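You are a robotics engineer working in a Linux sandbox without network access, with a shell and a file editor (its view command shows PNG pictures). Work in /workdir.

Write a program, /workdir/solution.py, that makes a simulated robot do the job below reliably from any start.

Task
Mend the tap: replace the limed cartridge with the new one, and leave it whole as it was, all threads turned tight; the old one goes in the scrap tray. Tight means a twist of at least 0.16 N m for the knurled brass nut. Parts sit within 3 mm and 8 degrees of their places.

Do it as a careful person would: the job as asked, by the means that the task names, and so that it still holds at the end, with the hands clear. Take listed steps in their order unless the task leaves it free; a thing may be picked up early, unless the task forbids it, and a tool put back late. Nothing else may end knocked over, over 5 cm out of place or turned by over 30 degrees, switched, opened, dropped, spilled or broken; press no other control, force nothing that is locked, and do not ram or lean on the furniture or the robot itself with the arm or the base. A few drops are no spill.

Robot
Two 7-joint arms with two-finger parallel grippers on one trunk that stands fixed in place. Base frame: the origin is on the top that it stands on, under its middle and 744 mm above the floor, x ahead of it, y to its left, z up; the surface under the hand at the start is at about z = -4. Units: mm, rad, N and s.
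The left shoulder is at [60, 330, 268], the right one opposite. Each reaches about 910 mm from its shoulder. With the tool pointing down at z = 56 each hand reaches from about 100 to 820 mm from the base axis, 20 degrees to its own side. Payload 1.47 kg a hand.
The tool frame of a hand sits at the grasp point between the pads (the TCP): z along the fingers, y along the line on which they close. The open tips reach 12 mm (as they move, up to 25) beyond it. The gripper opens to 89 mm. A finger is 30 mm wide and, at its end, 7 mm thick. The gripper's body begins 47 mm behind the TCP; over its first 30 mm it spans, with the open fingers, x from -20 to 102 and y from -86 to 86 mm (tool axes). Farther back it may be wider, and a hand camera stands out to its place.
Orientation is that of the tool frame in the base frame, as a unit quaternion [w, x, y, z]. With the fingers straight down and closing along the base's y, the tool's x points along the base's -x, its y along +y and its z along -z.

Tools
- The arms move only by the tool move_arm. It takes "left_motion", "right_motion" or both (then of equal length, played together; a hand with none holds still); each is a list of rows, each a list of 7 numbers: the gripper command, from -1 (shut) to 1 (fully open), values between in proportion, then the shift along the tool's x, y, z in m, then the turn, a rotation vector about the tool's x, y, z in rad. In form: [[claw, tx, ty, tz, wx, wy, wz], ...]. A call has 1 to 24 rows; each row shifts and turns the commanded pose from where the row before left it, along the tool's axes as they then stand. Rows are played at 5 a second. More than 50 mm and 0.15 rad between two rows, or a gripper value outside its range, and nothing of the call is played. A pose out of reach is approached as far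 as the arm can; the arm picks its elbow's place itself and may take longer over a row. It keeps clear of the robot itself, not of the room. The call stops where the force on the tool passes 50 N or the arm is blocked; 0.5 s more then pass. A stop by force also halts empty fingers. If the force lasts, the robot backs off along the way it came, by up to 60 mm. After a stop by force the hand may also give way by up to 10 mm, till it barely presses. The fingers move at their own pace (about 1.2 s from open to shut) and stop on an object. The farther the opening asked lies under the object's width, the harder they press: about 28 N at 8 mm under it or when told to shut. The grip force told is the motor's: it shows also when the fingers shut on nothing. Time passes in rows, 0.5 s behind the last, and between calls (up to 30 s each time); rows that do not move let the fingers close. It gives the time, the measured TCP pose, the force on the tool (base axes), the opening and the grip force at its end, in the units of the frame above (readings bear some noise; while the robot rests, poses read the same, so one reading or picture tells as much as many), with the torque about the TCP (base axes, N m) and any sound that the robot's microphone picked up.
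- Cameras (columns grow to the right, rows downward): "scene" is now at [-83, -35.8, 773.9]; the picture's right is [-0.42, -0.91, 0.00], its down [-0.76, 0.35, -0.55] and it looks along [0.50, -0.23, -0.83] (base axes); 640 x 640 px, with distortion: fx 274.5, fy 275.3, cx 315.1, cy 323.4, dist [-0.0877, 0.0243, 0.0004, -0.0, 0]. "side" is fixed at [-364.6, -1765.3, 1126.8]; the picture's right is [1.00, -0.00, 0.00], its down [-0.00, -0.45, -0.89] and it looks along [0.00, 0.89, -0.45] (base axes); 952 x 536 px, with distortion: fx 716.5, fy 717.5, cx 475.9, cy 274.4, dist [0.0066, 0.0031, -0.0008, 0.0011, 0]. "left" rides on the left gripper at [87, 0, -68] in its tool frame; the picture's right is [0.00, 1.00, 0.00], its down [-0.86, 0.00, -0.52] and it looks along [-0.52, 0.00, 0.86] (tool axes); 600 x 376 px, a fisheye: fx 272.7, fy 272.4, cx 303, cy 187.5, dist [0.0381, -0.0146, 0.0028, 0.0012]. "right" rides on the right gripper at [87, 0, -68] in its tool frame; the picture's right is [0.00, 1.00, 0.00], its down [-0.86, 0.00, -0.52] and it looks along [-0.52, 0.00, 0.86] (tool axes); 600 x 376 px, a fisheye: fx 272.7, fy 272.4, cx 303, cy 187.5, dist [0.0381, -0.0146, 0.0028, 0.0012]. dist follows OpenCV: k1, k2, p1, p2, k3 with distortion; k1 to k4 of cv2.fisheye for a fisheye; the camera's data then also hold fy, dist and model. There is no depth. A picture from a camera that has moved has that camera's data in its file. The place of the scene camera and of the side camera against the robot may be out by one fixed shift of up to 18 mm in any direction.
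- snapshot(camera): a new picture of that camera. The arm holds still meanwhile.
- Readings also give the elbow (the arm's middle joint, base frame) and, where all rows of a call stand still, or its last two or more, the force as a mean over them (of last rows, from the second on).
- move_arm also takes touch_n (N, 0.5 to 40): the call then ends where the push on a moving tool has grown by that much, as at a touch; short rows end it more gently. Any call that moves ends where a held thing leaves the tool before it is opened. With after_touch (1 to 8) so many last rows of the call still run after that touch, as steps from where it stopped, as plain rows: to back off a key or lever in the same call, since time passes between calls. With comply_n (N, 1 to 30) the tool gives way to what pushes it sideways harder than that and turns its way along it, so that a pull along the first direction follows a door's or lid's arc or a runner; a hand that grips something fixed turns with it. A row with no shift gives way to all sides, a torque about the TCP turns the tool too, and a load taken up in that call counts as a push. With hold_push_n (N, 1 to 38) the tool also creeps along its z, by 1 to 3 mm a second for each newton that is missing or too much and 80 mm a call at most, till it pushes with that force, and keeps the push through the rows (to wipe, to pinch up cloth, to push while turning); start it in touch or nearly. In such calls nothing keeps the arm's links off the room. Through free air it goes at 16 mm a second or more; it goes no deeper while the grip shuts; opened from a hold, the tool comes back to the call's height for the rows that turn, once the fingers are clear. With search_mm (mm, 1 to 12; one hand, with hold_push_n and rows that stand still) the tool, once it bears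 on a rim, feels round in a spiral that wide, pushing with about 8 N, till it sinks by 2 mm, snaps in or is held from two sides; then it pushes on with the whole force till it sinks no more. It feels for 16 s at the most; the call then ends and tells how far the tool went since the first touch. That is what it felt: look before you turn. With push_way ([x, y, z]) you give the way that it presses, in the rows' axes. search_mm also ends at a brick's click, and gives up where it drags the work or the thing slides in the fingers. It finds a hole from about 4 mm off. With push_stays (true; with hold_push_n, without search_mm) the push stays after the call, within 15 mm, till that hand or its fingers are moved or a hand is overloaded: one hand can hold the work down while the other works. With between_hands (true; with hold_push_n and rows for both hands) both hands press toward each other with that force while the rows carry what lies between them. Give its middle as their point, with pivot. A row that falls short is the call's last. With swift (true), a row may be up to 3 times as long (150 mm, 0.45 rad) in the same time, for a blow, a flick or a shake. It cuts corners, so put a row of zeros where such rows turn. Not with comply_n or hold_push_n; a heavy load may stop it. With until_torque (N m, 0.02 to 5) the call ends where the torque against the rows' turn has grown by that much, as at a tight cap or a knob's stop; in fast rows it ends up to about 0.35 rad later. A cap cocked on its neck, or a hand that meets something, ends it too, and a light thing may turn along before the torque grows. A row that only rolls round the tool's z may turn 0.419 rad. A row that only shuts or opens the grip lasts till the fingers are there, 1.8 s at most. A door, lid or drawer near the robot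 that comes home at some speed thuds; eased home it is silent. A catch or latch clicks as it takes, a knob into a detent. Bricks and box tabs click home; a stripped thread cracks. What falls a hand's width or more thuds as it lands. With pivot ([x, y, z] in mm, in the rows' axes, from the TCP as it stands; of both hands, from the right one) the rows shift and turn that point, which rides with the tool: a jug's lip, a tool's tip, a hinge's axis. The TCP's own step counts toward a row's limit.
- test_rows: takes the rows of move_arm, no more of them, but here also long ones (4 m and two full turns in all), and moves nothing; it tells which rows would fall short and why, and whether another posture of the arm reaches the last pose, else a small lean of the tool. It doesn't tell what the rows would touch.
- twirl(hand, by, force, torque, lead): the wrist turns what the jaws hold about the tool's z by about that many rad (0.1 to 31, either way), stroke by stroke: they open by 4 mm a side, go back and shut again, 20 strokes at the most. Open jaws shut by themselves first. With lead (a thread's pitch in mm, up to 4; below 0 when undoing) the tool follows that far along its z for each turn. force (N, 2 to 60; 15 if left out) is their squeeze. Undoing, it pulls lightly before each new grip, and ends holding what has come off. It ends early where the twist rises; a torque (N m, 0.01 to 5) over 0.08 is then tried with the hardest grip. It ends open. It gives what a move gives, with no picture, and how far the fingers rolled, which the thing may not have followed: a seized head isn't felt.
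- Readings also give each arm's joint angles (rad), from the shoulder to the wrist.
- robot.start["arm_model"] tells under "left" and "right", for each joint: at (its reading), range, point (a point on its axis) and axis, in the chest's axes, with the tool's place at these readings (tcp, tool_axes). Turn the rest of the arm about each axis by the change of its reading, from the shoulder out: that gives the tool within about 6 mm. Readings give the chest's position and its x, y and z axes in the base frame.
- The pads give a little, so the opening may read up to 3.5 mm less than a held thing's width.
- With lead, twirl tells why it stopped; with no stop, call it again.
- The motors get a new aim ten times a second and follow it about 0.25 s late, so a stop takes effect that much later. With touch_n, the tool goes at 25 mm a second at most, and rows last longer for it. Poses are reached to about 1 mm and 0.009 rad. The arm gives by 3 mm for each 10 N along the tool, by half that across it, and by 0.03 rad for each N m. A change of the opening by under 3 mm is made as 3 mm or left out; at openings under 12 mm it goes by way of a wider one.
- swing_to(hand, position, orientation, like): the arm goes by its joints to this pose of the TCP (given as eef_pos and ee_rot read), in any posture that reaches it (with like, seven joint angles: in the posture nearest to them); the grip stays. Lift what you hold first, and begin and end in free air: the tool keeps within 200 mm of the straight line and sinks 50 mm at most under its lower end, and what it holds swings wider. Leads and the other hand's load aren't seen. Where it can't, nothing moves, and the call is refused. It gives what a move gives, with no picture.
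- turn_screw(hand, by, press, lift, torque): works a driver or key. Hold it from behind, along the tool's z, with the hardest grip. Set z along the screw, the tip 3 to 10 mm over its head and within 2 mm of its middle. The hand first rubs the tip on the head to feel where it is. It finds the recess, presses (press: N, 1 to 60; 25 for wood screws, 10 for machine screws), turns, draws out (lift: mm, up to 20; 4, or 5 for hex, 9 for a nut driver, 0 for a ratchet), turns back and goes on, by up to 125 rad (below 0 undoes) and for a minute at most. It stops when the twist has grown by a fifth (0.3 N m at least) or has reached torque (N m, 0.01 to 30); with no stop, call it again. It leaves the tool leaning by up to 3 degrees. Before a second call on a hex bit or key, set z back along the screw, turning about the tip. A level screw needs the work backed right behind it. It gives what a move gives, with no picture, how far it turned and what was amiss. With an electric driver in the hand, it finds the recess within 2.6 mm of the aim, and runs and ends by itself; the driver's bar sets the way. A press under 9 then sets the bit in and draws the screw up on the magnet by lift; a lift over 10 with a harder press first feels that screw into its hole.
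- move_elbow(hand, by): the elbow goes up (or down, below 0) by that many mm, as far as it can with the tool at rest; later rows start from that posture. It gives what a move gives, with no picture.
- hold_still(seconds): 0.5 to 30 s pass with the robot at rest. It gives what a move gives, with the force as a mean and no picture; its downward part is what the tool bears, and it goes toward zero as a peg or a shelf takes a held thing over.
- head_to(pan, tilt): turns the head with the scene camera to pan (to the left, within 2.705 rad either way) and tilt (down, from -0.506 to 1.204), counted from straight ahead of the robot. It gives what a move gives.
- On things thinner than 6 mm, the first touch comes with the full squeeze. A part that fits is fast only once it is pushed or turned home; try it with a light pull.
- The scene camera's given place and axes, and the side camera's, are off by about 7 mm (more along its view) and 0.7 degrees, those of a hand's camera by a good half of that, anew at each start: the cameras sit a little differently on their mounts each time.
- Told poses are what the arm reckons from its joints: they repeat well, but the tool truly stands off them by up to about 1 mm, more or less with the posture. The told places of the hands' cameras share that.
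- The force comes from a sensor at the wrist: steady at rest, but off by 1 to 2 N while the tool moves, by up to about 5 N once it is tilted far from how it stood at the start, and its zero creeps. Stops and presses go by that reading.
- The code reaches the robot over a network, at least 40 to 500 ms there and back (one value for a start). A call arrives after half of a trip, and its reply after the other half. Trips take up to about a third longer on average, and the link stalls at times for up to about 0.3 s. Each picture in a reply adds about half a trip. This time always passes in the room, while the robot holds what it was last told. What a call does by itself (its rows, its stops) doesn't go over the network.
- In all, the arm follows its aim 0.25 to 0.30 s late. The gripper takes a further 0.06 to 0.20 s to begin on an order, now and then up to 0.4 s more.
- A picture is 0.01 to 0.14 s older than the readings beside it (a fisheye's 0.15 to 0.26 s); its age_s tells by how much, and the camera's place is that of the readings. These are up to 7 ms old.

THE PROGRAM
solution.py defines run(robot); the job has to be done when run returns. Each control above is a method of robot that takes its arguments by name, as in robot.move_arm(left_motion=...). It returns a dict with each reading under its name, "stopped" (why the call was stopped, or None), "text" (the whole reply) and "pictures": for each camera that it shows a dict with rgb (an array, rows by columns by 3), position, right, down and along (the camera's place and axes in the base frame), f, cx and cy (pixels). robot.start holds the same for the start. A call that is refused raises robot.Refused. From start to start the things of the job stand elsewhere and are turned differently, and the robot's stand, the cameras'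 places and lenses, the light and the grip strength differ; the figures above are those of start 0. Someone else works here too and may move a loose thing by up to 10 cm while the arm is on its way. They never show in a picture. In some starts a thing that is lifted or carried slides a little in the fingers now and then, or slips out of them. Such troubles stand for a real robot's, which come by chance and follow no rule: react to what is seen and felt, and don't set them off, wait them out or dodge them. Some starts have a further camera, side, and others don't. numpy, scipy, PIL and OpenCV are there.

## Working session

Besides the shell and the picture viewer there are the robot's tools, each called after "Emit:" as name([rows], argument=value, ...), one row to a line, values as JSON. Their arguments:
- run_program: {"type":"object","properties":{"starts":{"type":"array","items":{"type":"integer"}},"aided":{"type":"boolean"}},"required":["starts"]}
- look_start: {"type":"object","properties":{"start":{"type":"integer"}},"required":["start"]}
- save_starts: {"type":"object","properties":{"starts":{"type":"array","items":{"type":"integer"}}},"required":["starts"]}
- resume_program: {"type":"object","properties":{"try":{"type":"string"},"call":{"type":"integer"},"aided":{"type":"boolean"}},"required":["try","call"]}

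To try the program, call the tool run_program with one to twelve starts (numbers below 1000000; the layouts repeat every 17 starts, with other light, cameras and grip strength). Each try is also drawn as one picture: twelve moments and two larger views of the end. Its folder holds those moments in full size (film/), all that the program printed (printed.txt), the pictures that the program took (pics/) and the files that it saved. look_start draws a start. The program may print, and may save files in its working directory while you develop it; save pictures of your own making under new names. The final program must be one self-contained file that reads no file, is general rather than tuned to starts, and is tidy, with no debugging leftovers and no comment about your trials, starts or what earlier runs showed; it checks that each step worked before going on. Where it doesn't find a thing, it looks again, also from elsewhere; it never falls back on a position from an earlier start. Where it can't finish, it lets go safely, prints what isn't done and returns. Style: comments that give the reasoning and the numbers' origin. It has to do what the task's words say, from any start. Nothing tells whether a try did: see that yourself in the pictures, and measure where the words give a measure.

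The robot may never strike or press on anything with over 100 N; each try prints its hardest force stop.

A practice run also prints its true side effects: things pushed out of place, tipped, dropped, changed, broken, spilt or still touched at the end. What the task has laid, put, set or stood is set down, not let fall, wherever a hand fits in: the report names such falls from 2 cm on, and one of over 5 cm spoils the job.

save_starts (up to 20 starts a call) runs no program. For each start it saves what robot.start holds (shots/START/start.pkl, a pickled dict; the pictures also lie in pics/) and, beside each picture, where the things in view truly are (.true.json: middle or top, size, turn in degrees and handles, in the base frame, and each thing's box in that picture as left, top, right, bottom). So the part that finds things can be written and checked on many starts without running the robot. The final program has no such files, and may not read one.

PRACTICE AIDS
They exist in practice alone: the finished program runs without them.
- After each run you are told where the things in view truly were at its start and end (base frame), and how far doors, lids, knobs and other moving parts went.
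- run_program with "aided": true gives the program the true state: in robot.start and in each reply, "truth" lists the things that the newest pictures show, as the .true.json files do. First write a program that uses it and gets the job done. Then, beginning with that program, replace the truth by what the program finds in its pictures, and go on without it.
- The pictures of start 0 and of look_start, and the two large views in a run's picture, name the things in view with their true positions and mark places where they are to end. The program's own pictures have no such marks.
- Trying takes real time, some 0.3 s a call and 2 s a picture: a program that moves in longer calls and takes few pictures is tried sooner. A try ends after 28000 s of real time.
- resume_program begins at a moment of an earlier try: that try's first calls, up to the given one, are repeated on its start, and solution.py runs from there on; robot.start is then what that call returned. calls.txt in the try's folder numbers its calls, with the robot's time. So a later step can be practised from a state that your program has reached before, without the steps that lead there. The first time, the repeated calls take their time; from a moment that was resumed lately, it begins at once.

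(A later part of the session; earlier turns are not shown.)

```bash
cd /workdir; ls dev; cat dev/p0.py
```

```text
a1.py
base.py
cam.py
dbg.py
e1.py
e10.py
e2.py
e3.py
e4.py
e5.py
e6.py
e7.py
e8.py
e9.py
lib.py
m0.py
mont.py
mp.py
p0.py
p1a.py
p2.py
p3.py
stub.py
sum.py
t1.py
t2.py
"""Mend the tap: swap its limed cartridge for the new one and put it together again.

One hand does the work; the other holds the tap down when a part sits faster than the tap
is heavy. Lengths are in mm, angles in rad, forces in N. Heights count from the board's top.
"""
from dataclasses import dataclass
from itertools import product

import cv2
import numpy as np
from numpy.linalg import norm
from scipy.optimize import least_squares
from scipy.spatial import cKDTree
from scipy.spatial.transform import Rotation

UP = np.array([0.0, 0.0, 1.0])


class Trouble(Exception):
    """A step that did not work out."""


class Dropped(Trouble):
    """A part has slipped out of the fingers."""


@dataclass(eq=False)
class Part:
    """A part of the tap, as measured. Its own heights count from its foot."""
    name: str
    radius: float
    height: float
    width: float    # across the place where it is gripped
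    tips: float     # height of the fingertips in that grip
    seat: float     # height of its foot on the whole tap
    meets: float    # height of its foot where it first has to fit closely
    straddle: float  # opening at which the fingertips bear on its top and miss the stem
    push: float     # force that it may take to go home
    at: np.ndarray = None   # where its foot is while it stands loose
    way: float = 0.0        # heading of the lever's arm

    @property
    def hold(self):
        """Height of the TCP over the foot in the grip."""
        return self.tips + tip_reach(self.width)

    @property
    def gape(self):
        return self.width + 18


# ---------------------------------------------------------------- geometry

def turn(vector):
    return Rotation.from_rotvec(vector).as_matrix()


def rotvec(matrix):
    return Rotation.from_matrix(matrix).as_rotvec()


def wrap(angle):
    return (angle + np.pi) % (2 * np.pi) - np.pi


def heading(vector):
    return np.arctan2(vector[1], vector[0])


def level(angle):
    return np.stack([np.cos(angle), np.sin(angle), 0 * angle], -1)


def flat(vector):
    return np.asarray(vector) * [1.0, 1.0, 0.0]


def lean(toward, angle):
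    """The turn that tips an upright thing toward a heading."""
    return turn(level(toward + np.pi / 2) * angle)


def down(yaw):
    """Tool axes with the fingers straight down and the hand camera looking toward yaw."""
    return turn(UP * yaw) @ np.diag([-1.0, 1.0, -1.0])


def yaw_of(axes):
    """Inverse of down(); a lean of the tool is left out."""
    return np.arctan2(-axes[1, 0] - axes[0, 1], axes[1, 1] - axes[0, 0])


def tip_reach(opening):
    """How far the tips stand beyond the TCP: they swing on 55 mm links, from 12 mm to 25 mm."""
    return np.sqrt(55.0 ** 2 - (opening / 2 - 8.9) ** 2) - 30.0


def hand_points(opening):
    """Points, 25 mm apart at most, that fill the gripper and the wrist, in the tool's axes."""
    half, tip = opening / 2, tip_reach(opening)
    boxes = [((-15, 15), (half, half + 7), (tip, tip)),              # fingertip
             ((-15, 15), (half, half + 14), (tip - 38, tip - 20)),   # finger
             ((-18, 18), (half + 10, half + 40), (-47, -18)),        # its links
             ((-30, 38), (0, 56), (-150, -55)),                      # body
             ((45, 102), (0, 25), (-97, -47)),                       # camera
             ((-60, -60), (0, 30), (-110, -75)),                     # box opposite the camera
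             ((-48, 48), (0, 48), (-290, -170))]                     # wrist
    points = np.array([point for box in boxes for point in product(
        *(np.linspace(a, b, int(np.ceil((b - a) / 25)) + 1) for a, b in box))])
    return np.vstack([points, points * [1, -1, 1]])


# ---------------------------------------------------------------- the arms

class Rig:
    """The robot and its newest readings."""

    def __init__(self, robot):
        self.robot, self.reading = robot, robot.start


class Hand:
    GIVE = np.array([0.15, 0.15, 0.3])   # mm per N with the tool down, from the data sheet

    def __init__(self, rig, side):
        self.rig, self.side = rig, side
        self.sign = 1 if side == "left" else -1
        self.shoulder = np.array([60.0, 330.0 * self.sign, 268.0])
        self.claw, self.zero = 1.0, np.zeros(3)

    def read(self, name):
        return np.array(self.rig.reading[f"{self.side}_{name}"], float)

    @property
    def pos(self):
        return self.read("eef_pos")

    @property
    def axes(self):
        return Rotation.from_quat(np.roll(self.read("ee_rot"), -1)).as_matrix()

    @property
    def force(self):
        return self.read("wrist_force") - self.zero

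    @property
    def opening(self):
        return float(self.read("grip_width"))

    def tare(self):
        self.zero = self.read("wrist_force")

    def span(self, point):
        """Level distance of a point from the shoulder."""
        return norm(flat(point - self.shoulder), axis=-1)

    def easy_yaw(self, point):
        """The yaw at which the last joint is in the middle of its range over this point."""
        return heading(self.shoulder - point)

    def twist(self, pos=None, axes=None):
        """About how far the last joint is from the middle of its range, now or at a pose."""
        if pos is not None:
            return wrap(yaw_of(axes) - self.easy_yaw(pos))
        joint = self.sign * self.read("joint angles")[6]
        return joint + wrap(self.twist(self.pos, self.axes) - joint)

    def rows(self, poses, step=45.0, swing=0.14):
        """Rows along straight lines through poses. The tool turns the way its last joint can."""
        pos, axes, twist, rows = self.pos, self.axes, self.twist(), []
        for goal, goal_axes in poses:
            spin = (self.twist(goal, goal_axes) - twist
                    + wrap(self.easy_yaw(goal) - self.easy_yaw(pos)))
            tilt = rotvec(axes.T @ turn(-spin * UP) @ goal_axes)
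            count = int(max(norm(goal - pos) / step, (abs(spin) + norm(tilt)) / swing)) + 1
            frames = [turn(UP * spin * t) @ axes @ turn(tilt * t)
                      for t in np.linspace(0, 1, count + 1)]
            rows += [self.row(a.T @ (goal - pos) / count, rotvec(a.T @ b))
                     for a, b in zip(frames, frames[1:])]
            pos, axes, twist = goal, goal_axes, self.twist(goal, goal_axes)
        return rows

    def row(self, shift=(0, 0, 0), spin=(0, 0, 0)):
        return [self.claw, *(float(s) / 1000 for s in shift), *map(float, spin)]

    def play(self, rows, **options):
        """Play rows; False if the move was stopped, as by a touch that was asked for."""
        for first in range(0, len(rows), 24):
            self.rig.reading = self.rig.robot.move_arm(
                **{f"{self.side}_motion": rows[first:first + 24]}, **options)
            why = self.rig.reading["stopped"]
            if why and not options and "left the tool" not in why:
                raise Trouble(f"the {self.side} arm was stopped: {why}")
            if why:
                return False
        return True

    def can_reach(self, poses):
        reply = self.rig.robot.test_rows(**{f"{self.side}_motion": self.rows(poses, 200, 0.6)})
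        return "every row is in reach" in reply["text"]

    def go(self, pos, axes=None, step=45.0, within=3.0):
        """Move through free air. A pose out of reach raises no stop, so the arrival is checked."""
        axes = self.axes if axes is None else axes
        for _ in range(3):
            self.play(self.rows([(pos, axes)], step))
            miss = max(norm(self.pos - pos), 60 * norm(rotvec(self.axes.T @ axes)))
            if miss < within:
                return
        if miss > max(within, 3.0):
            raise Trouble(f"the {self.side} arm does not reach {pos.round()}")

    def shift(self, by, step=45.0, **options):
        count = int(norm(by) / step) + 1
        return self.play([self.row(self.axes.T @ by / count)] * count, **options)

    def roll(self, angle, rise=0.0, step=0.4, **options):
        """Turn about the tool's own axis, anticlockwise as seen from above."""
        count = int(abs(angle) / step) + 1
        return self.play([self.row(-UP * rise / count, -UP * angle / count)] * count, **options)

    def grip(self, opening):
        claw = float(np.clip(opening / 88.7 * 2 - 1, -1, 1))
        if claw != self.claw:
            self.claw = claw
            self.play([self.row()])

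    def touch_down(self, depth, step=1.5):
        """Sink till something bears; short rows keep the force after the stop's delay low."""
        self.tare()
        return not self.shift(-UP * depth, step, touch_n=2.5)

    def relax(self):
        """Give way till the arm no longer strains against what it holds."""
        for _ in range(3):
            if norm(self.force) > 1.5:
                self.shift(self.force * self.GIVE)
```

```bash
cd /workdir; cat dev/p1a.py; echo ------------; cat dev/p2.py
```

```text
# ---------------------------------------------------------------- cameras and the board

MAT = np.array([298.0, 128.0])   # half length and half width of the board's green mat
TAP_OFF = 10.0                   # the tap's nest is this far from the mat's middle, spoutward


class View:
    """A picture with its camera."""

    def __init__(self, picture, mount=None):
        self.picture = picture
        self.rgb = cv2.GaussianBlur(np.float32(picture["rgb"]), (0, 0), 0.7)
        self.remount(np.zeros(6) if mount is None else mount)

    def remount(self, mount):
        """Correct the told pose by a turn and a shift, both in the camera's own axes."""
        told = np.array([self.picture[name] for name in ("right", "down", "along")], float).T
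        self.axes = told @ turn(mount[:3])
        self.pos = np.array(self.picture["position"], float) + told @ mount[3:]

    def project(self, points):
        lens, k = self.picture, self.picture["dist"]
        local = (points - self.pos) @ self.axes
        radius = norm(local[..., :2], axis=-1) + 1e-9
        angle = np.arctan2(radius, local[..., 2])
        if lens["model"] == "fisheye":
            bent = angle * np.polyval([*k[3::-1], 1], angle ** 2)
        else:
            bent = np.tan(np.minimum(angle, 1.2))
            bent = bent * np.polyval([k[4], k[1], k[0], 1], bent ** 2)
        return local[..., :2] * (bent / radius)[..., None] * [lens["f"], lens["fy"]] + [lens["cx"], lens["cy"]]

    def sample(self, pixels, image=None):
        """Values of the picture, or of an image made from it, at pixels; 0 outside."""
        image = self.rgb if image is None else image
        spots = np.float32(pixels).reshape(-1, 2)
        rows = np.resize(spots, (len(spots) // 1024 + 1, 1024, 2))   # remap wants a short grid
        values = cv2.remap(image, rows, None, cv2.INTER_LINEAR)
        return values.reshape(-1, *image.shape[2:])[:len(spots)].reshape(pixels.shape[:-1] + image.shape[2:])


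def is_mat(rgb):
    """The mat is a dark green in any light: more green than red, and not blue."""
    red, green, blue = np.moveaxis(rgb, -1, 0)
    return (green > 1.1 * red + 2) & (green > 0.82 * blue) & (green < 175) & (red < 130)


def find_mat(views):
    """Middle and heading of the mat to about a cm, by laying its outline over a map of green."""
    cell = 6.0
    ticks = np.arange(-110, 111) * cell
    size = tuple(int(2 * half / cell) for half in MAT)
    wider = tuple(cells + 10 for cells in size)
    best = (-1.0, None, None)
    for facing in np.arange(0, np.pi, 0.035):
        grid = [400, 0, 7] + ticks[:, None, None] * level(facing) + ticks[:, None] * level(facing + np.pi / 2)
        green = np.float32(np.any([is_mat(view.sample(view.project(grid))) for view in views], axis=0))
        inside, with_rim = (cv2.boxFilter(green, -1, box, normalize=False, borderType=cv2.BORDER_CONSTANT)
                            for box in (size, wider))
        merit = (inside - 2 * (with_rim - inside)) / np.prod(size)
        if merit.max() > best[0]:
            best = (merit.max(), grid[np.unravel_index(merit.argmax(), merit.shape)], facing)
    return best


def mat_rim(middle, facing):
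    """Points along the mat's rim, and the way out from each."""
    back, left = level(facing), level(facing + np.pi / 2)
    rim = [(middle + out * depth + along * run, out)
           for sign in (-1, 1)
           for out, depth, along, half in ((sign * back, MAT[1], left, MAT[0]), (sign * left, MAT[0], back, MAT[1]))
           for run in np.arange(8 - half, half - 4, 8)]
    return map(np.array, zip(*rim))


def peak_offset(values, index):
    """Where between its samples each row of values peaks, by a parabola through three."""
    rows, index = np.arange(len(values)), np.clip(index, 1, values.shape[1] - 2)
    before, peak, after = (values[rows, index + step] for step in (-1, 0, 1))
    return index + np.clip((after - before) / (2 * (2 * peak - before - after) + 1e-6), -1, 1)


def rim_edges(view, points, outward, reach):
    """Look across the mat's expected rim for the step from green to brighter wood."""
    pixels = view.project(points)
    along = view.project(points + np.cross(outward, UP)) - pixels
    normal = along[:, ::-1] * [1, -1] / norm(along, axis=1, keepdims=True)
    normal *= np.sign(np.sum(normal * (view.project(points + outward) - pixels), axis=1, keepdims=True))
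    steps = np.arange(-reach - 4, reach + 5)
    line = view.sample(pixels[:, None] + steps[:, None] * normal[:, None])
    green, red = is_mat(line), line[..., 0]
    rise = red[:, 5:-3] - red[:, 3:-5]
    edge = (green[:, :-8] & green[:, 1:-7] & ~green[:, 6:-2] & ~green[:, 8:]
            & (rise > 10) & (rise >= np.roll(rise, -1, axis=1)) & (red[:, 5:-3] > 1.5 * red[:, :-8]))
    offset = peak_offset(rise, edge.argmax(axis=1)) - reach
    return edge.any(axis=1), pixels + offset[:, None] * normal, normal


def calibrate(views, middle, facing, height_known=False):
    """Fit the mat's pose and the hand camera's mount to the rim in views from several sides.

    Returns the mat's middle and heading, the mount, and how many rim points fit within a pixel.
    """
    guess = np.array([*np.zeros(6), *middle, facing])
    # How far each may be off: the mount by the data sheet, the mat by the first look at it.
    spread = np.array([0.01] * 3 + [4.0] * 3 + [30, 30, 0.05 if height_known else 8, 0.1])
    state = guess
    for reach in (30, 16, 8, 4, 3):
        points, outward = mat_rim(state[6:9], state[9])
        for view in views:
            view.remount(state[:6])
        edges = [rim_edges(view, points, outward, reach) for view in views]

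        def misses(trial):
            rim, _ = mat_rim(trial[6:9], trial[9])
            parts = []
            for view, (seen, pixels, normal) in zip(views, edges):
                view.remount(trial[:6])
                parts.append(np.sum((view.project(rim) - pixels) * normal, axis=1)[seen])
            return np.concatenate(parts + [(trial - guess) / spread])

        fit = least_squares(misses, state, x_scale=spread, loss="cauchy", f_scale=reach / 6)
        state = fit.x
    calibrate.res = fit.fun #D
    return state[6:9], state[9], state[:6], np.sum(abs(fit.fun) < 1)


------------
# ---------------------------------------------------------------- room on the bench

class Bench:
    """Where things are, and where that leaves room for the hands."""

    def __init__(self, tap, facing, parts):
        self.tap = tap          # the tap's axis at the board's top
        self.facing = facing    # heading from the spout's mouth to the tap and on to the leaflet
        self.parts = parts
        self.tray = None

    def place(self, left, back):
        return self.tap + level(self.facing + np.pi / 2) * left + level(self.facing) * back

    def local(self, points):
        """Inverse of place(), with the height: (left, back, up)."""
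        return (points - self.tap) @ np.array([level(self.facing + np.pi / 2), level(self.facing), UP]).T

    def posts(self, skip):
        """What stands around the tap, as upright cylinders: foot, radius, height."""
        posts = [(np.array([60.0, y, 0]), 80, 330) for y in (-330, 330)]   # the arms' bases
        posts += [(np.zeros(3), 70, 900), (self.place(260, -25), 15, 14)]  # the trunk, a small block
        if self.tray is not None:
            posts.append((self.tray, 72, 25))
        for part in self.parts:
            if part.at is not None and part is not skip:
                posts.append((part.at, part.radius, part.height))
                if part.name == "lever":
                    posts += [(part.at + level(part.way) * d, 14, 25) for d in (30, 48, 65)]
        return posts

    def tap_posts(self):
        return [(self.tap, 30, 140)] + [(self.place(0, -d), 12, 62) for d in range(40, 95, 10)]

    def clearance(self, points, posts):
        feet, radii, heights = map(np.array, zip(*posts))
        beside = norm(flat(points[:, None] - feet), axis=2) - radii
        return np.maximum(beside, points[:, 2:] - self.tap[2] - heights).min()

    def leaflet_clearance(self, points):
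        """The leaflet stands 155 mm or more behind the tap, leans back and is 255 mm high."""
        _, back, up = self.local(points).T
        return np.maximum(0.9 * (150 + 0.45 * up - back), up - 255).min()

    def room(self, points, skip=None):
        """Least distance of points from anything but the mat and the part to skip."""
        plate = [(self.place(a, b), 20, 10) for a, b in product((-42, 0, 42), repeat=2)]
        return min(self.clearance(points, self.posts(skip) + self.tap_posts() + plate),
                   self.leaflet_clearance(points))

    def yaw_room(self, hand, part, foot):
        """The yaws that the wrist allows for gripping a part at a place, and the room at each."""
        yaws = hand.easy_yaw(foot) + np.arange(-11, 12) * np.pi / 16
        points = hand_points(part.gape)
        return yaws, np.array([self.room(foot + UP * part.hold + points @ down(yaw).T, part)
                               for yaw in yaws])

    def free_spot(self, hand, other, part):
        """A place on the mat and a yaw at which to set down what the hand holds."""
        spots = []
        for left, back in product(range(-260, 261, 20), range(-85, 106, 19)):
            foot = self.place(left, back)
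            free = self.room(foot[None], part) - part.radius
            if 280 < hand.span(foot) < 660 and free > 20:
                # The lever and the cover come off first and go back last: they go farthest.
                far = norm(foot - self.tap) * (0.02 if part.name in ("lever", "cover") else -0.02)
                spots.append((0.5 * min(free, 60) + far - 0.5 * max(0, 270 - other.span(foot)), foot))
        now, choices = yaw_of(hand.axes), []
        for merit, foot in sorted(spots, key=lambda spot: -spot[0])[:25]:
            yaws, rooms = self.yaw_room(hand, part, foot)
            merit += 15 * np.mean(rooms > 15)
            for yaw, room in zip(yaws, rooms):
                if part.name == "lever":
                    end = foot + level(part.way + yaw - now) * 70
                    left, back, _ = self.local(end)
                    room = min(room, self.room(end[None], part) - 25, 290 - abs(left), 120 - abs(back - 10))
                if room > 6:
                    choices.append((merit + min(room, 30) - 3 * abs(wrap(yaw - now)), foot, yaw))
        if not choices:
            raise Trouble(f"there is no room on the mat for the {part.name}")
        return max(choices, key=lambda choice: choice[0])[1:]

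    def holding_poses(self, helper, worker):
        """Poses, best first, with the helper's shut tips on a corner of the tap's plate.

        The helper leans away so as to leave the space over the tap to the worker.
        """
        points = hand_points(0)
        tips = points[:, 2] > tip_reach(0) - 1
        fingers = points[:, 2] > -15
        taken = cKDTree(worker.pos + hand_points(worker.opening) @ worker.axes.T)
        around, tap, poses = self.posts(None), self.tap_posts(), []
        for corner, aside, angle, twist in product(self.facing + np.pi / 4 + np.arange(4) * np.pi / 2,
                                                   np.linspace(-1.0, 1.0, 9), (0.55, 0.67, 0.79, 0.9),
                                                   np.linspace(-2.2, 2.2, 15)):
            spot = self.tap + level(corner) * 48 + UP * 8
            axes = lean(corner + aside, angle) @ down(helper.easy_yaw(spot) + twist)
            body = points @ axes.T
            pos = spot - flat(body[tips].mean(0)) - UP * body[:, 2].min()
            body += pos
            wrist = norm(pos - axes[:, 2] * 247 - helper.shoulder)
            if body[tips, 2].min() > spot[2] + 0.1 or not 190 < wrist < 700:
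                continue
            gap = taken.query(body, distance_upper_bound=60)[0].min()
            if gap < 18 or self.clearance(body[fingers], tap) < 4:
                continue
            way_in = np.vstack([body, body[::3] - axes[:, 2] * 90, body[::3] - axes[:, 2] * 180])
            room = min(self.clearance(body, around), self.clearance(body[~fingers], tap),
                       self.leaflet_clearance(way_in), body[~fingers, 2].min() - self.tap[2])
            if room > 8:
                toward = np.cos(corner + aside - helper.easy_yaw(spot))
                poses.append((min(room, 22) + 0.5 * min(gap, 60) + 0.1 * min(wrist, 380)
                              + 10 * min(toward, 0.6) - 2 * abs(twist), pos, axes))
        return [pose[1:] for pose in sorted(poses, key=lambda pose: -pose[0])]
```

```bash
cd /workdir; cat dev/p3.py
```

```text
# ---------------------------------------------------------------- the job

STEM_TOP = 138.4     # the highest point of the tap without its lever
PITCH = 2.0          # of the nut's thread
STROKE = 4.4         # of the wrist's last joint, which ends at 3.05 rad either way
TIGHT = 0.26         # N m: well over the 0.16 asked for, and under the 0.3 that undoing takes
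LEVER_REST = 0.23    # a loose lever tips by this much, onto the end of its arm


class Job:
    def __init__(self, robot):
        self.rig = Rig(robot)
        self.hand, self.other = Hand(self.rig, "left"), Hand(self.rig, "right")
        self.lever = Part("lever", 16, 25, 32, 2.5, 119.5, STEM_TOP, 0, 44)
        self.cover = Part("cover", 28, 44, 56, 10, 70, 109, 28, 36)
        self.nut = Part("nut", 23.5, 36, 47, 5, 73, 105, 28, 0)
        self.ring = Part("ring", 14.5, 11, 29, 1.2, 94, 114, 22, 5)
        self.limed = Part("limed cartridge", 15, 78.4, 30, 15, 60, 84, 0, 0)
        self.new = Part("new cartridge", 15, 78.4, 18, 35.5, 60, 84, 0, 25)
        self.bench = None

    # ------------------------------------------------------------ moving about

    def rest(self, hand):
        """Ahead of its own shoulder the hand is clear of the work and of the room beside it."""
        pos = np.array([340.0, 380.0 * hand.sign, 380.0])
        hand.go(pos, down(hand.easy_yaw(pos) + np.clip(hand.twist(), -2.2, 2.2)), within=40)

    def travel(self, pos, axes, load=None, within=3.0):
        """Up, across above the tap's height, and down. What is carried is checked on the way."""
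        hand = self.hand
        height = self.bench.tap[2] + (STEM_TOP + 14 + load.hold if load else 182)
        legs = [(flat(pos) + UP * max(height, pos[2]), axes)]
        if hand.pos[2] < height - 3:
            legs.insert(0, (flat(hand.pos) + UP * height, hand.axes))
        if pos[2] < height:
            legs.append((pos, axes))
        for leg in legs:
            hand.go(*leg, step=30, within=within if leg is legs[-1] else 5.0)
            if load:
                hand.say(' carry', load) #D
                self.check_held(load)

    def check_held(self, part):
        if self.hand.opening < part.width - 5:
            raise Dropped(f"the {part.name} slipped out of the fingers")

    def over_tap(self, height):
        return self.bench.tap + UP * height

    def tap_axes(self, twist):
        return down(self.hand.easy_yaw(self.bench.tap) + twist)

    def lever_axes(self, way):
        """Tool axes over the tap with the jaws beside the lever's arm."""
        twist = wrap(way - self.hand.easy_yaw(self.bench.tap))
        return self.tap_axes(min(twist, wrap(twist + np.pi), key=abs))

    # ------------------------------------------------------------ taking apart

    def seize(self, part, axes, height=None):
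        """Grip a part on the tap. Giving way then centres the hand along the jaws' line."""
        hand = self.hand
        pos = self.over_tap(part.seat + part.hold if height is None else height)
        hand.grip(part.gape)
        if norm(flat(hand.pos - pos)) > 10:
            self.travel(self.over_tap(182), axes)
        hand.go(pos, axes, step=20, within=0.8)
        hand.tare()
        hand.grip(0)
        hand.say('seize', part) #D
        if abs(hand.opening - part.width) > 4:
            raise Trouble(f"the {part.name} is not where it belongs on the tap")
        hand.relax()
        jaws = flat(hand.axes[:, 1])
        self.bench.tap += jaws * ((hand.pos - self.bench.tap) @ jaws)

    def pop_off(self, part):
        """The lever and the cover snap on and let go at a pull just under the tap's weight."""
        hand = self.hand
        if part is self.lever:
            self.seize(part, self.lever_axes(part.way))
        else:
            # Two grips at right angles tell the tap's axis by feel, better than the camera does.
            side = np.sign(hand.twist())
            self.seize(part, self.tap_axes(side * 1.2))
            self.seize(part, self.tap_axes(side * (1.2 - np.pi / 2)))
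        hand.shift(UP * 9)
        hand.say('POP', part, 'body') #D
        if hand.force[2] < -5:
            hand.relax()
            raise Trouble(f"the {part.name} does not come off")

    def unscrew(self, nut):
        hand = self.hand
        rise = PITCH * STROKE / (2 * np.pi)
        for stroke in range(9):
            self.seize(nut, self.tap_axes(-STROKE / 2), nut.seat + nut.hold + min(stroke * rise, 6))
            hand.roll(STROKE, rise)
            # A trial lift takes 5 N on the thread and only the nut's weight off it.
            hand.shift(UP * 3)
            hand.say('stroke', nut) #D
            if hand.force[2] > -2.5:
                hand.shift(UP * 3)
                if hand.force[2] > -2.5:
                    return
            hand.relax()
            hand.grip(nut.gape)
            hand.roll(-STROKE)
        raise Trouble("the nut does not come off its thread")

    def lift_off(self, ring):
        self.seize(ring, self.tap_axes(np.clip(self.hand.twist(), -1.5, 1.5)))

    def twist_out(self, cartridge):
        """Its seal holds more than the tap weighs, but slides at a light pull while it is turned."""
        hand = self.hand
        rim = cartridge.meets + 2 + tip_reach(cartridge.width)   # tips just over the tap's neck
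        # First half way, which bares more of its body for the grip that carries it.
        for lift in (11, 18):
            self.seize(cartridge, self.tap_axes(-1.8), rim)
            start, way = hand.pos, 1
            for _ in range(30):
                if hand.pos[2] > start[2] + lift - 1.5:
                    break
                way = -np.sign(hand.twist()) if abs(hand.twist()) > 1.7 else way
                hand.roll(0.5 * way, np.clip(0.4 * (hand.force[2] + 11), -2, 3), step=0.17)
                hand.say('twist', cartridge, 'body') #D
                self.check_held(cartridge)
            else:
                raise Trouble("the limed cartridge does not come out")
            hand.relax()

    def take_off(self, part, loosen):
        hand = self.hand
        loosen(part)
        # Were the tap still hanging on, its weight would show after a few mm.
        hand.shift(UP * 5)
        if hand.force[2] < -6:
            raise Trouble(f"the {part.name} still hangs on the tap")
        hand.go(self.over_tap((part.meets if part is self.limed else STEM_TOP) + 14 + part.hold), step=12)
        hand.say('off', part, 'body'); hand.snap('held_' + part.name) #D
        self.check_held(part)
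        if part is self.limed:
            self.scrap(part)
        else:
            self.park(part)

    def set_down(self, part, foot, axes):
        hand = self.hand
        self.travel(foot - axes[:, 2] * part.hold + UP * 18, axes, part)
        if not hand.touch_down(30, step=2):
            self.check_held(part)
            raise Trouble(f"the {part.name} found nothing to stand on")
        hand.say('down', part) #D
        hand.grip(part.gape)
        hand.go(hand.pos - axes[:, 2] * (part.height - part.tips + 25), step=20)
        part.at = foot
        hand.snap('parked_' + part.name) #D

    def park(self, part):
        foot, yaw = self.bench.free_spot(self.hand, self.other, part)
        axes = down(yaw)
        if part is self.lever:
            part.way += yaw - yaw_of(self.hand.axes)
            axes = lean(part.way, LEVER_REST) @ axes
        self.set_down(part, foot, axes)

    def tray_pose(self):
        """Foot and tool axes for the tray; at the ends of the arm's reach the tool leans."""
        span, out = self.hand.span(self.bench.tray), self.hand.easy_yaw(self.bench.tray) + np.pi
        nearer = np.clip(np.clip(span, 300, 650) - span, -15, 15)
        angle = np.arcsin((np.clip(span + nearer, 270, 680) - span - nearer) / 330)
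        return self.bench.tray + level(out) * nearer + UP * 6, lean(out, angle) @ down(out + np.pi)

    def scrap(self, part):
        for _ in range(4):
            foot, axes = self.tray_pose()
            self.travel(foot - axes[:, 2] * part.hold + UP * 100, axes, part)
            before = self.bench.tray
            self.find_tray()
            if norm(self.bench.tray - before) < 15:
                break
        self.set_down(part, *self.tray_pose())

    # ------------------------------------------------------------ putting together

    def grip_yaws(self, part):
        """Yaws for gripping a loose part: if there is room, two at right angles, which centre it."""
        yaws, rooms = self.bench.yaw_room(self.hand, part, part.at)
        if part is self.lever:
            along = [part.way, part.way + np.pi]
            return [max(along, key=lambda yaw: min(rooms[np.argmin(abs(wrap(yaws - yaw)))], 15)
                        - 10 * abs(wrap(yaw - yaws[11])))]
        pairs = np.minimum(rooms[:-8], rooms[8:])
        best = np.argmax(np.minimum(pairs, 25) - 0.1 * abs(np.arange(15) - 7))
        return [yaws[best], yaws[best + 8]] if pairs[best] > 4 else [yaws[np.argmax(rooms)]]

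    def pick_up(self, part):
        hand = self.hand
        hand.grip(88)
        for _ in range(4):
            before = part.at
            self.travel(part.at + UP * max(part.height + 60, 110), down(self.grip_yaws(part)[0]))
            self.find(part)
            if norm(part.at - before) < 10:
                break
        tip = lean(part.way, part.tilt)
        pos = part.at + tip @ UP * part.hold
        for number, yaw in enumerate(self.grip_yaws(part)):
            axes = tip @ down(yaw)
            hand.grip(part.gape)
            if number == 0:
                hand.go(pos - axes[:, 2] * (part.height - part.tips + 8), axes, step=25)
            hand.go(pos, axes, step=15, within=0.8)
            hand.snap('around_' + part.name) #D
            hand.grip(0)
            hand.say('grip', part) #D
        hand.snap('gripped_' + part.name) #D
        self.check_held(part)
        part.at = None

    def ease_in(self, limit, spin=0.0):
        """Push in small steps and give way sideways, up to a force. True if the part went on."""
        hand = self.hand
        start = hand.pos[2]
        for _ in range(14):
            if hand.force[2] > limit or hand.pos[2] < start - 4:
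                break
            push = flat(hand.force) * hand.GIVE - UP * 1.3
            hand.play([hand.row(hand.axes.T @ push, UP * spin)])
            hand.say('  ease') #D
        return hand.pos[2] < start - 4

    def feed_on(self, part, axes):
        """Lower a part onto the tap till it rests near its seat; where it catches, try beside."""
        hand = self.hand
        self.travel(self.over_tap(STEM_TOP + 14 + part.hold), axes, part, within=1.0)
        hand.snap('over_' + part.name) #D
        if part.meets < STEM_TOP:
            hand.touch_down(STEM_TOP - part.meets + 6, step=3)
        around = [level(angle) * radius for radius, count in ((1.3, 4), (2.5, 8))
                  for angle in np.arange(count) * 2 * np.pi / count]
        for offset in [np.zeros(3)] + around:
            hand.go(flat(self.bench.tap + axes @ offset) + UP * hand.pos[2], axes, within=0.5)
            hand.tare()
            for _ in range(4):
                gap = hand.pos[2] - self.over_tap(part.seat + part.hold)[2]
                hand.shift(-UP * (gap + 2), 1.2, touch_n=2.5)
                self.check_held(part)
                gap = hand.pos[2] - self.over_tap(part.seat + part.hold)[2]
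                hand.say(f'TOUCH {part.name} gap {gap:.1f} off {offset.round(1)}', part) #D
                if gap < 13:
                    return
                if part is self.new:
                    if self.ease_in(12, 0.1):
                        return
                    break
                if not self.ease_in(4):
                    break
            hand.relax()
            hand.shift(UP * 2.5)
        raise Trouble(f"the {part.name} does not go onto the tap")

    def press_home(self, part):
        """Let go, press on the part's top with the fingertips, and tell by the height if it is home."""
        hand = self.hand
        hand.relax()
        hand.grip(part.gape)
        home = self.over_tap(part.seat + part.height + tip_reach(part.straddle))
        hand.go(home + UP * (32 if part is self.new else 14), step=15, within=0.8)
        hand.snap('unpressed_' + part.name) #D
        hand.grip(part.straddle)
        hand.touch_down(36 if part is self.new else 18)
        for _ in range(30):
            if hand.force[2] > part.push - 1 or "snap" in self.rig.reading["text"]:
                break
            hand.shift(flat(hand.force) * 0.1 - UP * min(2.5, 0.4 * (part.push - hand.force[2]) + 0.3))
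        proud = hand.pos[2] - home[2]
        hand.say(f'HOME {part.name} {proud:.1f}', part) #D
        hand.relax()
        hand.go(self.over_tap(185), step=20)
        hand.grip(88); hand.snap('after_' + part.name) #D
        if abs(proud) > 2:
            raise Trouble(f"the {part.name} sits {proud:.1f} mm off its place")

    def screw_on(self, nut):
        hand = self.hand
        rise = PITCH * STROKE / (2 * np.pi)
        for stroke in range(1, 10):
            hand.shift(-UP * 1.0)
            done = not hand.roll(-STROKE, -rise, step=0.2, until_torque=0.12)
            hand.say('screw', nut) #D
            if done:
                break
            hand.grip(nut.gape)
            hand.roll(STROKE)
            self.seize(nut, self.tap_axes(STROKE / 2), nut.seat + nut.hold + max(6.5 - stroke * rise, 0))
        self.seize(nut, self.tap_axes(max(hand.twist(), -1.0)))
        zero = hand.read("moment")[2]
        for _ in range(30):
            hand.roll(-0.04)
            hand.say('tighten', nut) #D
            if hand.read("moment")[2] - zero >= TIGHT:
                return
        raise Trouble("the nut does not come tight")

    def put_on(self, part):
        self.pick_up(part)
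        if part is self.lever:
            axes = down(yaw_of(self.hand.axes) + self.bench.facing + np.pi - part.way)
        else:
            axes = self.tap_axes(STROKE / 2 if part is self.nut else np.clip(self.hand.twist(), -0.6, 1.5))
        self.feed_on(part, axes)
        if part is self.nut:
            self.screw_on(part)
        self.press_home(part)

    def mend(self):
        self.survey()
        self.take_off(self.lever, self.pop_off)
        self.take_off(self.cover, self.pop_off)
        self.take_off(self.nut, self.unscrew)
        self.take_off(self.ring, self.lift_off)
        self.take_off(self.limed, self.twist_out)
        for part in (self.new, self.ring, self.nut, self.cover, self.lever):
            self.put_on(part)
        self.hand.go(self.over_tap(300))


def run(robot):
    job = Job(robot)
    try:
        job.mend()
        print("ALLDONE") #D
    except Trouble as trouble:
        print("Not done:", trouble)
        job.hand.say('END', *NAMES); job.hand.snap('end'); job.hand.grip(88); job.travel(job.over_tap(280), job.tap_axes(0)); job.hand.snap('end'); job.hand.say('END', *NAMES) #D
    print('\n'*3000) #D
```

```bash
cd /workdir; cat dev/dbg.py; echo -------; cat dev/stub.py; echo -------; cat dev/lib.py; echo ------; cat dev/sum.py; echo -----; cat dev/mp.py; echo ----; cat /tmp/c1.py
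```

```text
# ======== development only
import pickle, time
NAMES={'lever':'lever','cover':'cover','nut':'brass nut','ring':'pressure ring','limed cartridge':'limed cartridge','new cartridge':'new cartridge','tray':'scrap tray','body':'tap body'}
def T(o,name):
    for t in o.get('truth') or []:
        if NAMES[name] in t['name'] and 'centre' in t and 'goal' not in t['name']: return t
def say(s,t='',*parts):
    x=''; o=s.rig.reading
    for n in parts:
        n=getattr(n,'name',n); q=T(o,n)
        if q: x+=f" | {n} {q['centre']} y{q['yaw']} t{q['tilt']} in {(s.axes.T@(q['centre']-s.pos)).round(1).tolist()}"
    print(t,'t',o['time'],s.side[0],s.pos.tolist(),'yaw',round(np.degrees(yaw_of(s.axes))),'F',s.force.round(1).tolist(),'M',s.read('moment').tolist(),'w',s.opening,x,[l[:90] for l in o['text'].split('\n') if not l.startswith(('left','right','chest','head','time')) and 'as was asked' not in l])
Hand.say=say
_n=[0]
def snap(s,name,cam=None,**k):
    o=s.rig.robot.snapshot(camera=cam or s.side); pic=o['pictures'][cam or s.side]; _n[0]+=1; name=f'{_n[0]:02d}_{name.split()[0]}'
    pickle.dump({'pic':pic,'truth':o.get('truth'),'p':s.pos,'R':s.axes,'w':s.opening,'side':s.side,**k},open(name+'.pkl','wb'))
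    return o
Hand.snap=snap
_play=Hand.play
def play(s,rows,**k):
    r=_play(s,rows,**k)
    if any(w in s.rig.reading['text'] for w in ('leant','heard','left the','slip')): s.say('  EVENT')
    return r
Hand.play=play
-------
def survey(s):
    st=s.rig.robot.start; c=T(st,'cover'); tap=np.array(c['centre'])-UP*92; a=np.radians(c['yaw']+90)
    s.bench=B=Bench(tap,a,[s.lever,s.cover,s.nut,s.ring,s.limed,s.new])
    s.hand,s.other=sorted([s.hand,s.other],key=lambda h:max(h.span(B.place(u,0)) for u in (-170,170))); h=s.hand
    s.rest(s.other); sg=np.sign(h.twist()); q=[]
    for tw,z in ((2.0,330),(0.7,200),(-0.6,280),(-1.9,200)):
        h.go(tap+UP*z,s.tap_axes(sg*tw)); q.append(h.snap('cal'))
    g=lambda n:flat(next(T(o,n) for o in q+[st] if T(o,n))['centre'])+UP*tap[2]
    B.tray=g('tray'); s.new.at=g('new cartridge'); s.lever.way=a+np.pi
    h.grip(0); h.go(tap+UP*180,s.lever_axes(a)); h.touch_down(20); h.say('REF'); B.tap[2]=h.pos[2]-144.5-tip_reach(0)
Job.survey=survey
def find(s,part):
    t=T(s.hand.snap('find_'+part.name),part.name)
    if t is None: raise Trouble('not seen')
    at=flat(t['centre'])+UP*s.bench.tap[2]; part.tilt=0
    if part is s.lever:
        part.way=np.radians(t['yaw']-90); part.tilt=np.radians(t['tilt']); at+=-level(part.way)*(29.5+(2 if t['tilt']>8 else 0))+UP*16*np.sin(part.tilt)
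    print('FOUND',part.name,'moved',norm(at-part.at).round(0),'tilt',t['tilt'],s.rig.reading['time']); part.at=at
Job.find=find
def find_tray(s):
    t=T(s.hand.snap('tray'),'tray'); at=flat(t['centre'])+UP*s.bench.tap[2]; print('FOUND tray moved',norm(at-s.bench.tray).round(0)); s.bench.tray=at
Job.find_tray=find_tray
-------
import glob,pickle,re,time,json,os
for f in ('p0','p1a','p1b','p2'):
    if os.path.exists(f'/workdir/dev/{f}.py'): exec(open(f'/workdir/dev/{f}.py').read())
exec(open('/workdir/dev/dbg.py').read())
np.set_printoptions(suppress=True,linewidth=200,precision=2)
def ld(f): return pickle.load(open(f,'rb'))
def start_truth(s):
    tr=[]
    for f in glob.glob(f'/workdir/shots/{s}/**/*.true.json',recursive=True):
        j=json.load(open(f)); tr+=j if isinstance(j,list) else j.get('things',[])
    return {'truth':tr}
------
import sys,glob,re
for d in sorted(glob.glob(f'/workdir/runs/{sys.argv[1]}_start*'),key=lambda d:int(d.split('start')[1])):
    L=[l for l in open(d+'/printed.txt').read().split('\n') if l]
    print('==',d.split('/')[-1],[l[:150] for l in L if l.startswith(('Not done','ALLDONE','Trace'))])
    for l in L:
        t=re.search(r' t ([\d.]+)',l); t=t.group(1) if t else ''
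        if l.startswith('FOUND') and float(l.split('moved ')[1].split()[0])>3: print('   ',l)
        if 'EVENT' in l and not ('pop' in l or 'snap' in l): print('    EVENT',t,l[l.rfind('['):][:130])
        if l.startswith('RETRY'): print('   ',l[:150])
    print('    gaps',[(l.split()[1][:3],l.split('gap ')[1].split()[0]) for l in L if l.startswith('TOUCH')].__repr__().replace("'",'').replace(', ',' '),'home',[l.split(' t ')[0].split()[-1] for l in L if l.startswith('HOME')].__repr__().replace("'",''))
    prev=None; out=[]
    for l in L:
        m=re.match(r'\s*(carry|off|grip|down) t ([\d.]+).* w ([\d.]+) +\| (\w+).*? y(\S+) t(\d+) in \[(.*?)\]',l)
        if m:
            v=[float(x) for x in m.group(7).split(',')]
            if prev and prev[0]==m.group(4) and m.group(1) in('carry','down') and max(abs(a-b) for a,b in zip(v,prev[1]))>1.9: out.append(f'{m.group(4)} t{m.group(2)} {prev[1]}->{v} tilt {m.group(6)} w {m.group(3)}')
            prev=(m.group(4),v)
    for o in out: print('    SLIDE',o)
-----
import sys,cv2,numpy as np,pickle
# montage of pkl pictures: mp.py out cols scale [crop=..] files
out,cols,sc=sys.argv[1],int(sys.argv[2]),float(sys.argv[3]); fs=sys.argv[4:]; crop=None
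if '=' in fs[0]: crop=list(map(int,fs[0][5:].split(','))); fs=fs[1:]
ims=[]
for f in fs:
    i=pickle.load(open(f,'rb'))['pic']['rgb'][:,:,::-1]
    if crop: i=i[crop[1]:crop[3],crop[0]:crop[2]]
    i=cv2.resize(np.ascontiguousarray(i[::-1,::-1]),None,fx=sc,fy=sc,interpolation=cv2.INTER_CUBIC if sc>1 else cv2.INTER_AREA)
    cv2.putText(i,f.split('start')[1][:-4][:22],(2,11),0,0.4,(0,255,255),1); ims.append(i)
while len(ims)%cols: ims.append(ims[0]*0)
cv2.imwrite(out,np.vstack([np.hstack(ims[r:r+cols]) for r in range(0,len(ims),cols)]))
----
exec(open('/workdir/dev/lib.py').read())
for s in range(17):
    d=ld(f'/workdir/shots/{s}/start.pkl'); c=T(start_truth(s),'cover'); a=np.radians(c['yaw']+90); mid=np.array(c['centre'])-UP*92+level(a)*10
    t=time.time(); m,p,f=find_mat([View(d['pictures']['scene'])]); t=time.time()-t
    x=f'{s} merit {m:.2f} err {(p-mid).round(0)} {np.degrees(wrap(2*(f-a))/2):.1f} {t:.1f}s'
    fs=sorted(glob.glob(f'/workdir/runs/015_start{s}/*cal.pkl'))
    if fs:
        V=[View(ld(g)['pic']) for g in fs]; t=time.time(); p,f,mo,n=calibrate(V,p,f); r=calibrate.res
        x+=f' | cal {p-mid} {np.degrees(wrap(2*(f-a))/2):.1f} mount {np.degrees(mo[:3])} {mo[3:]} n {n}/{len(r)} rms {r[abs(r)<1].std():.2f} {time.time()-t:.1f}s'
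    print(x)
```

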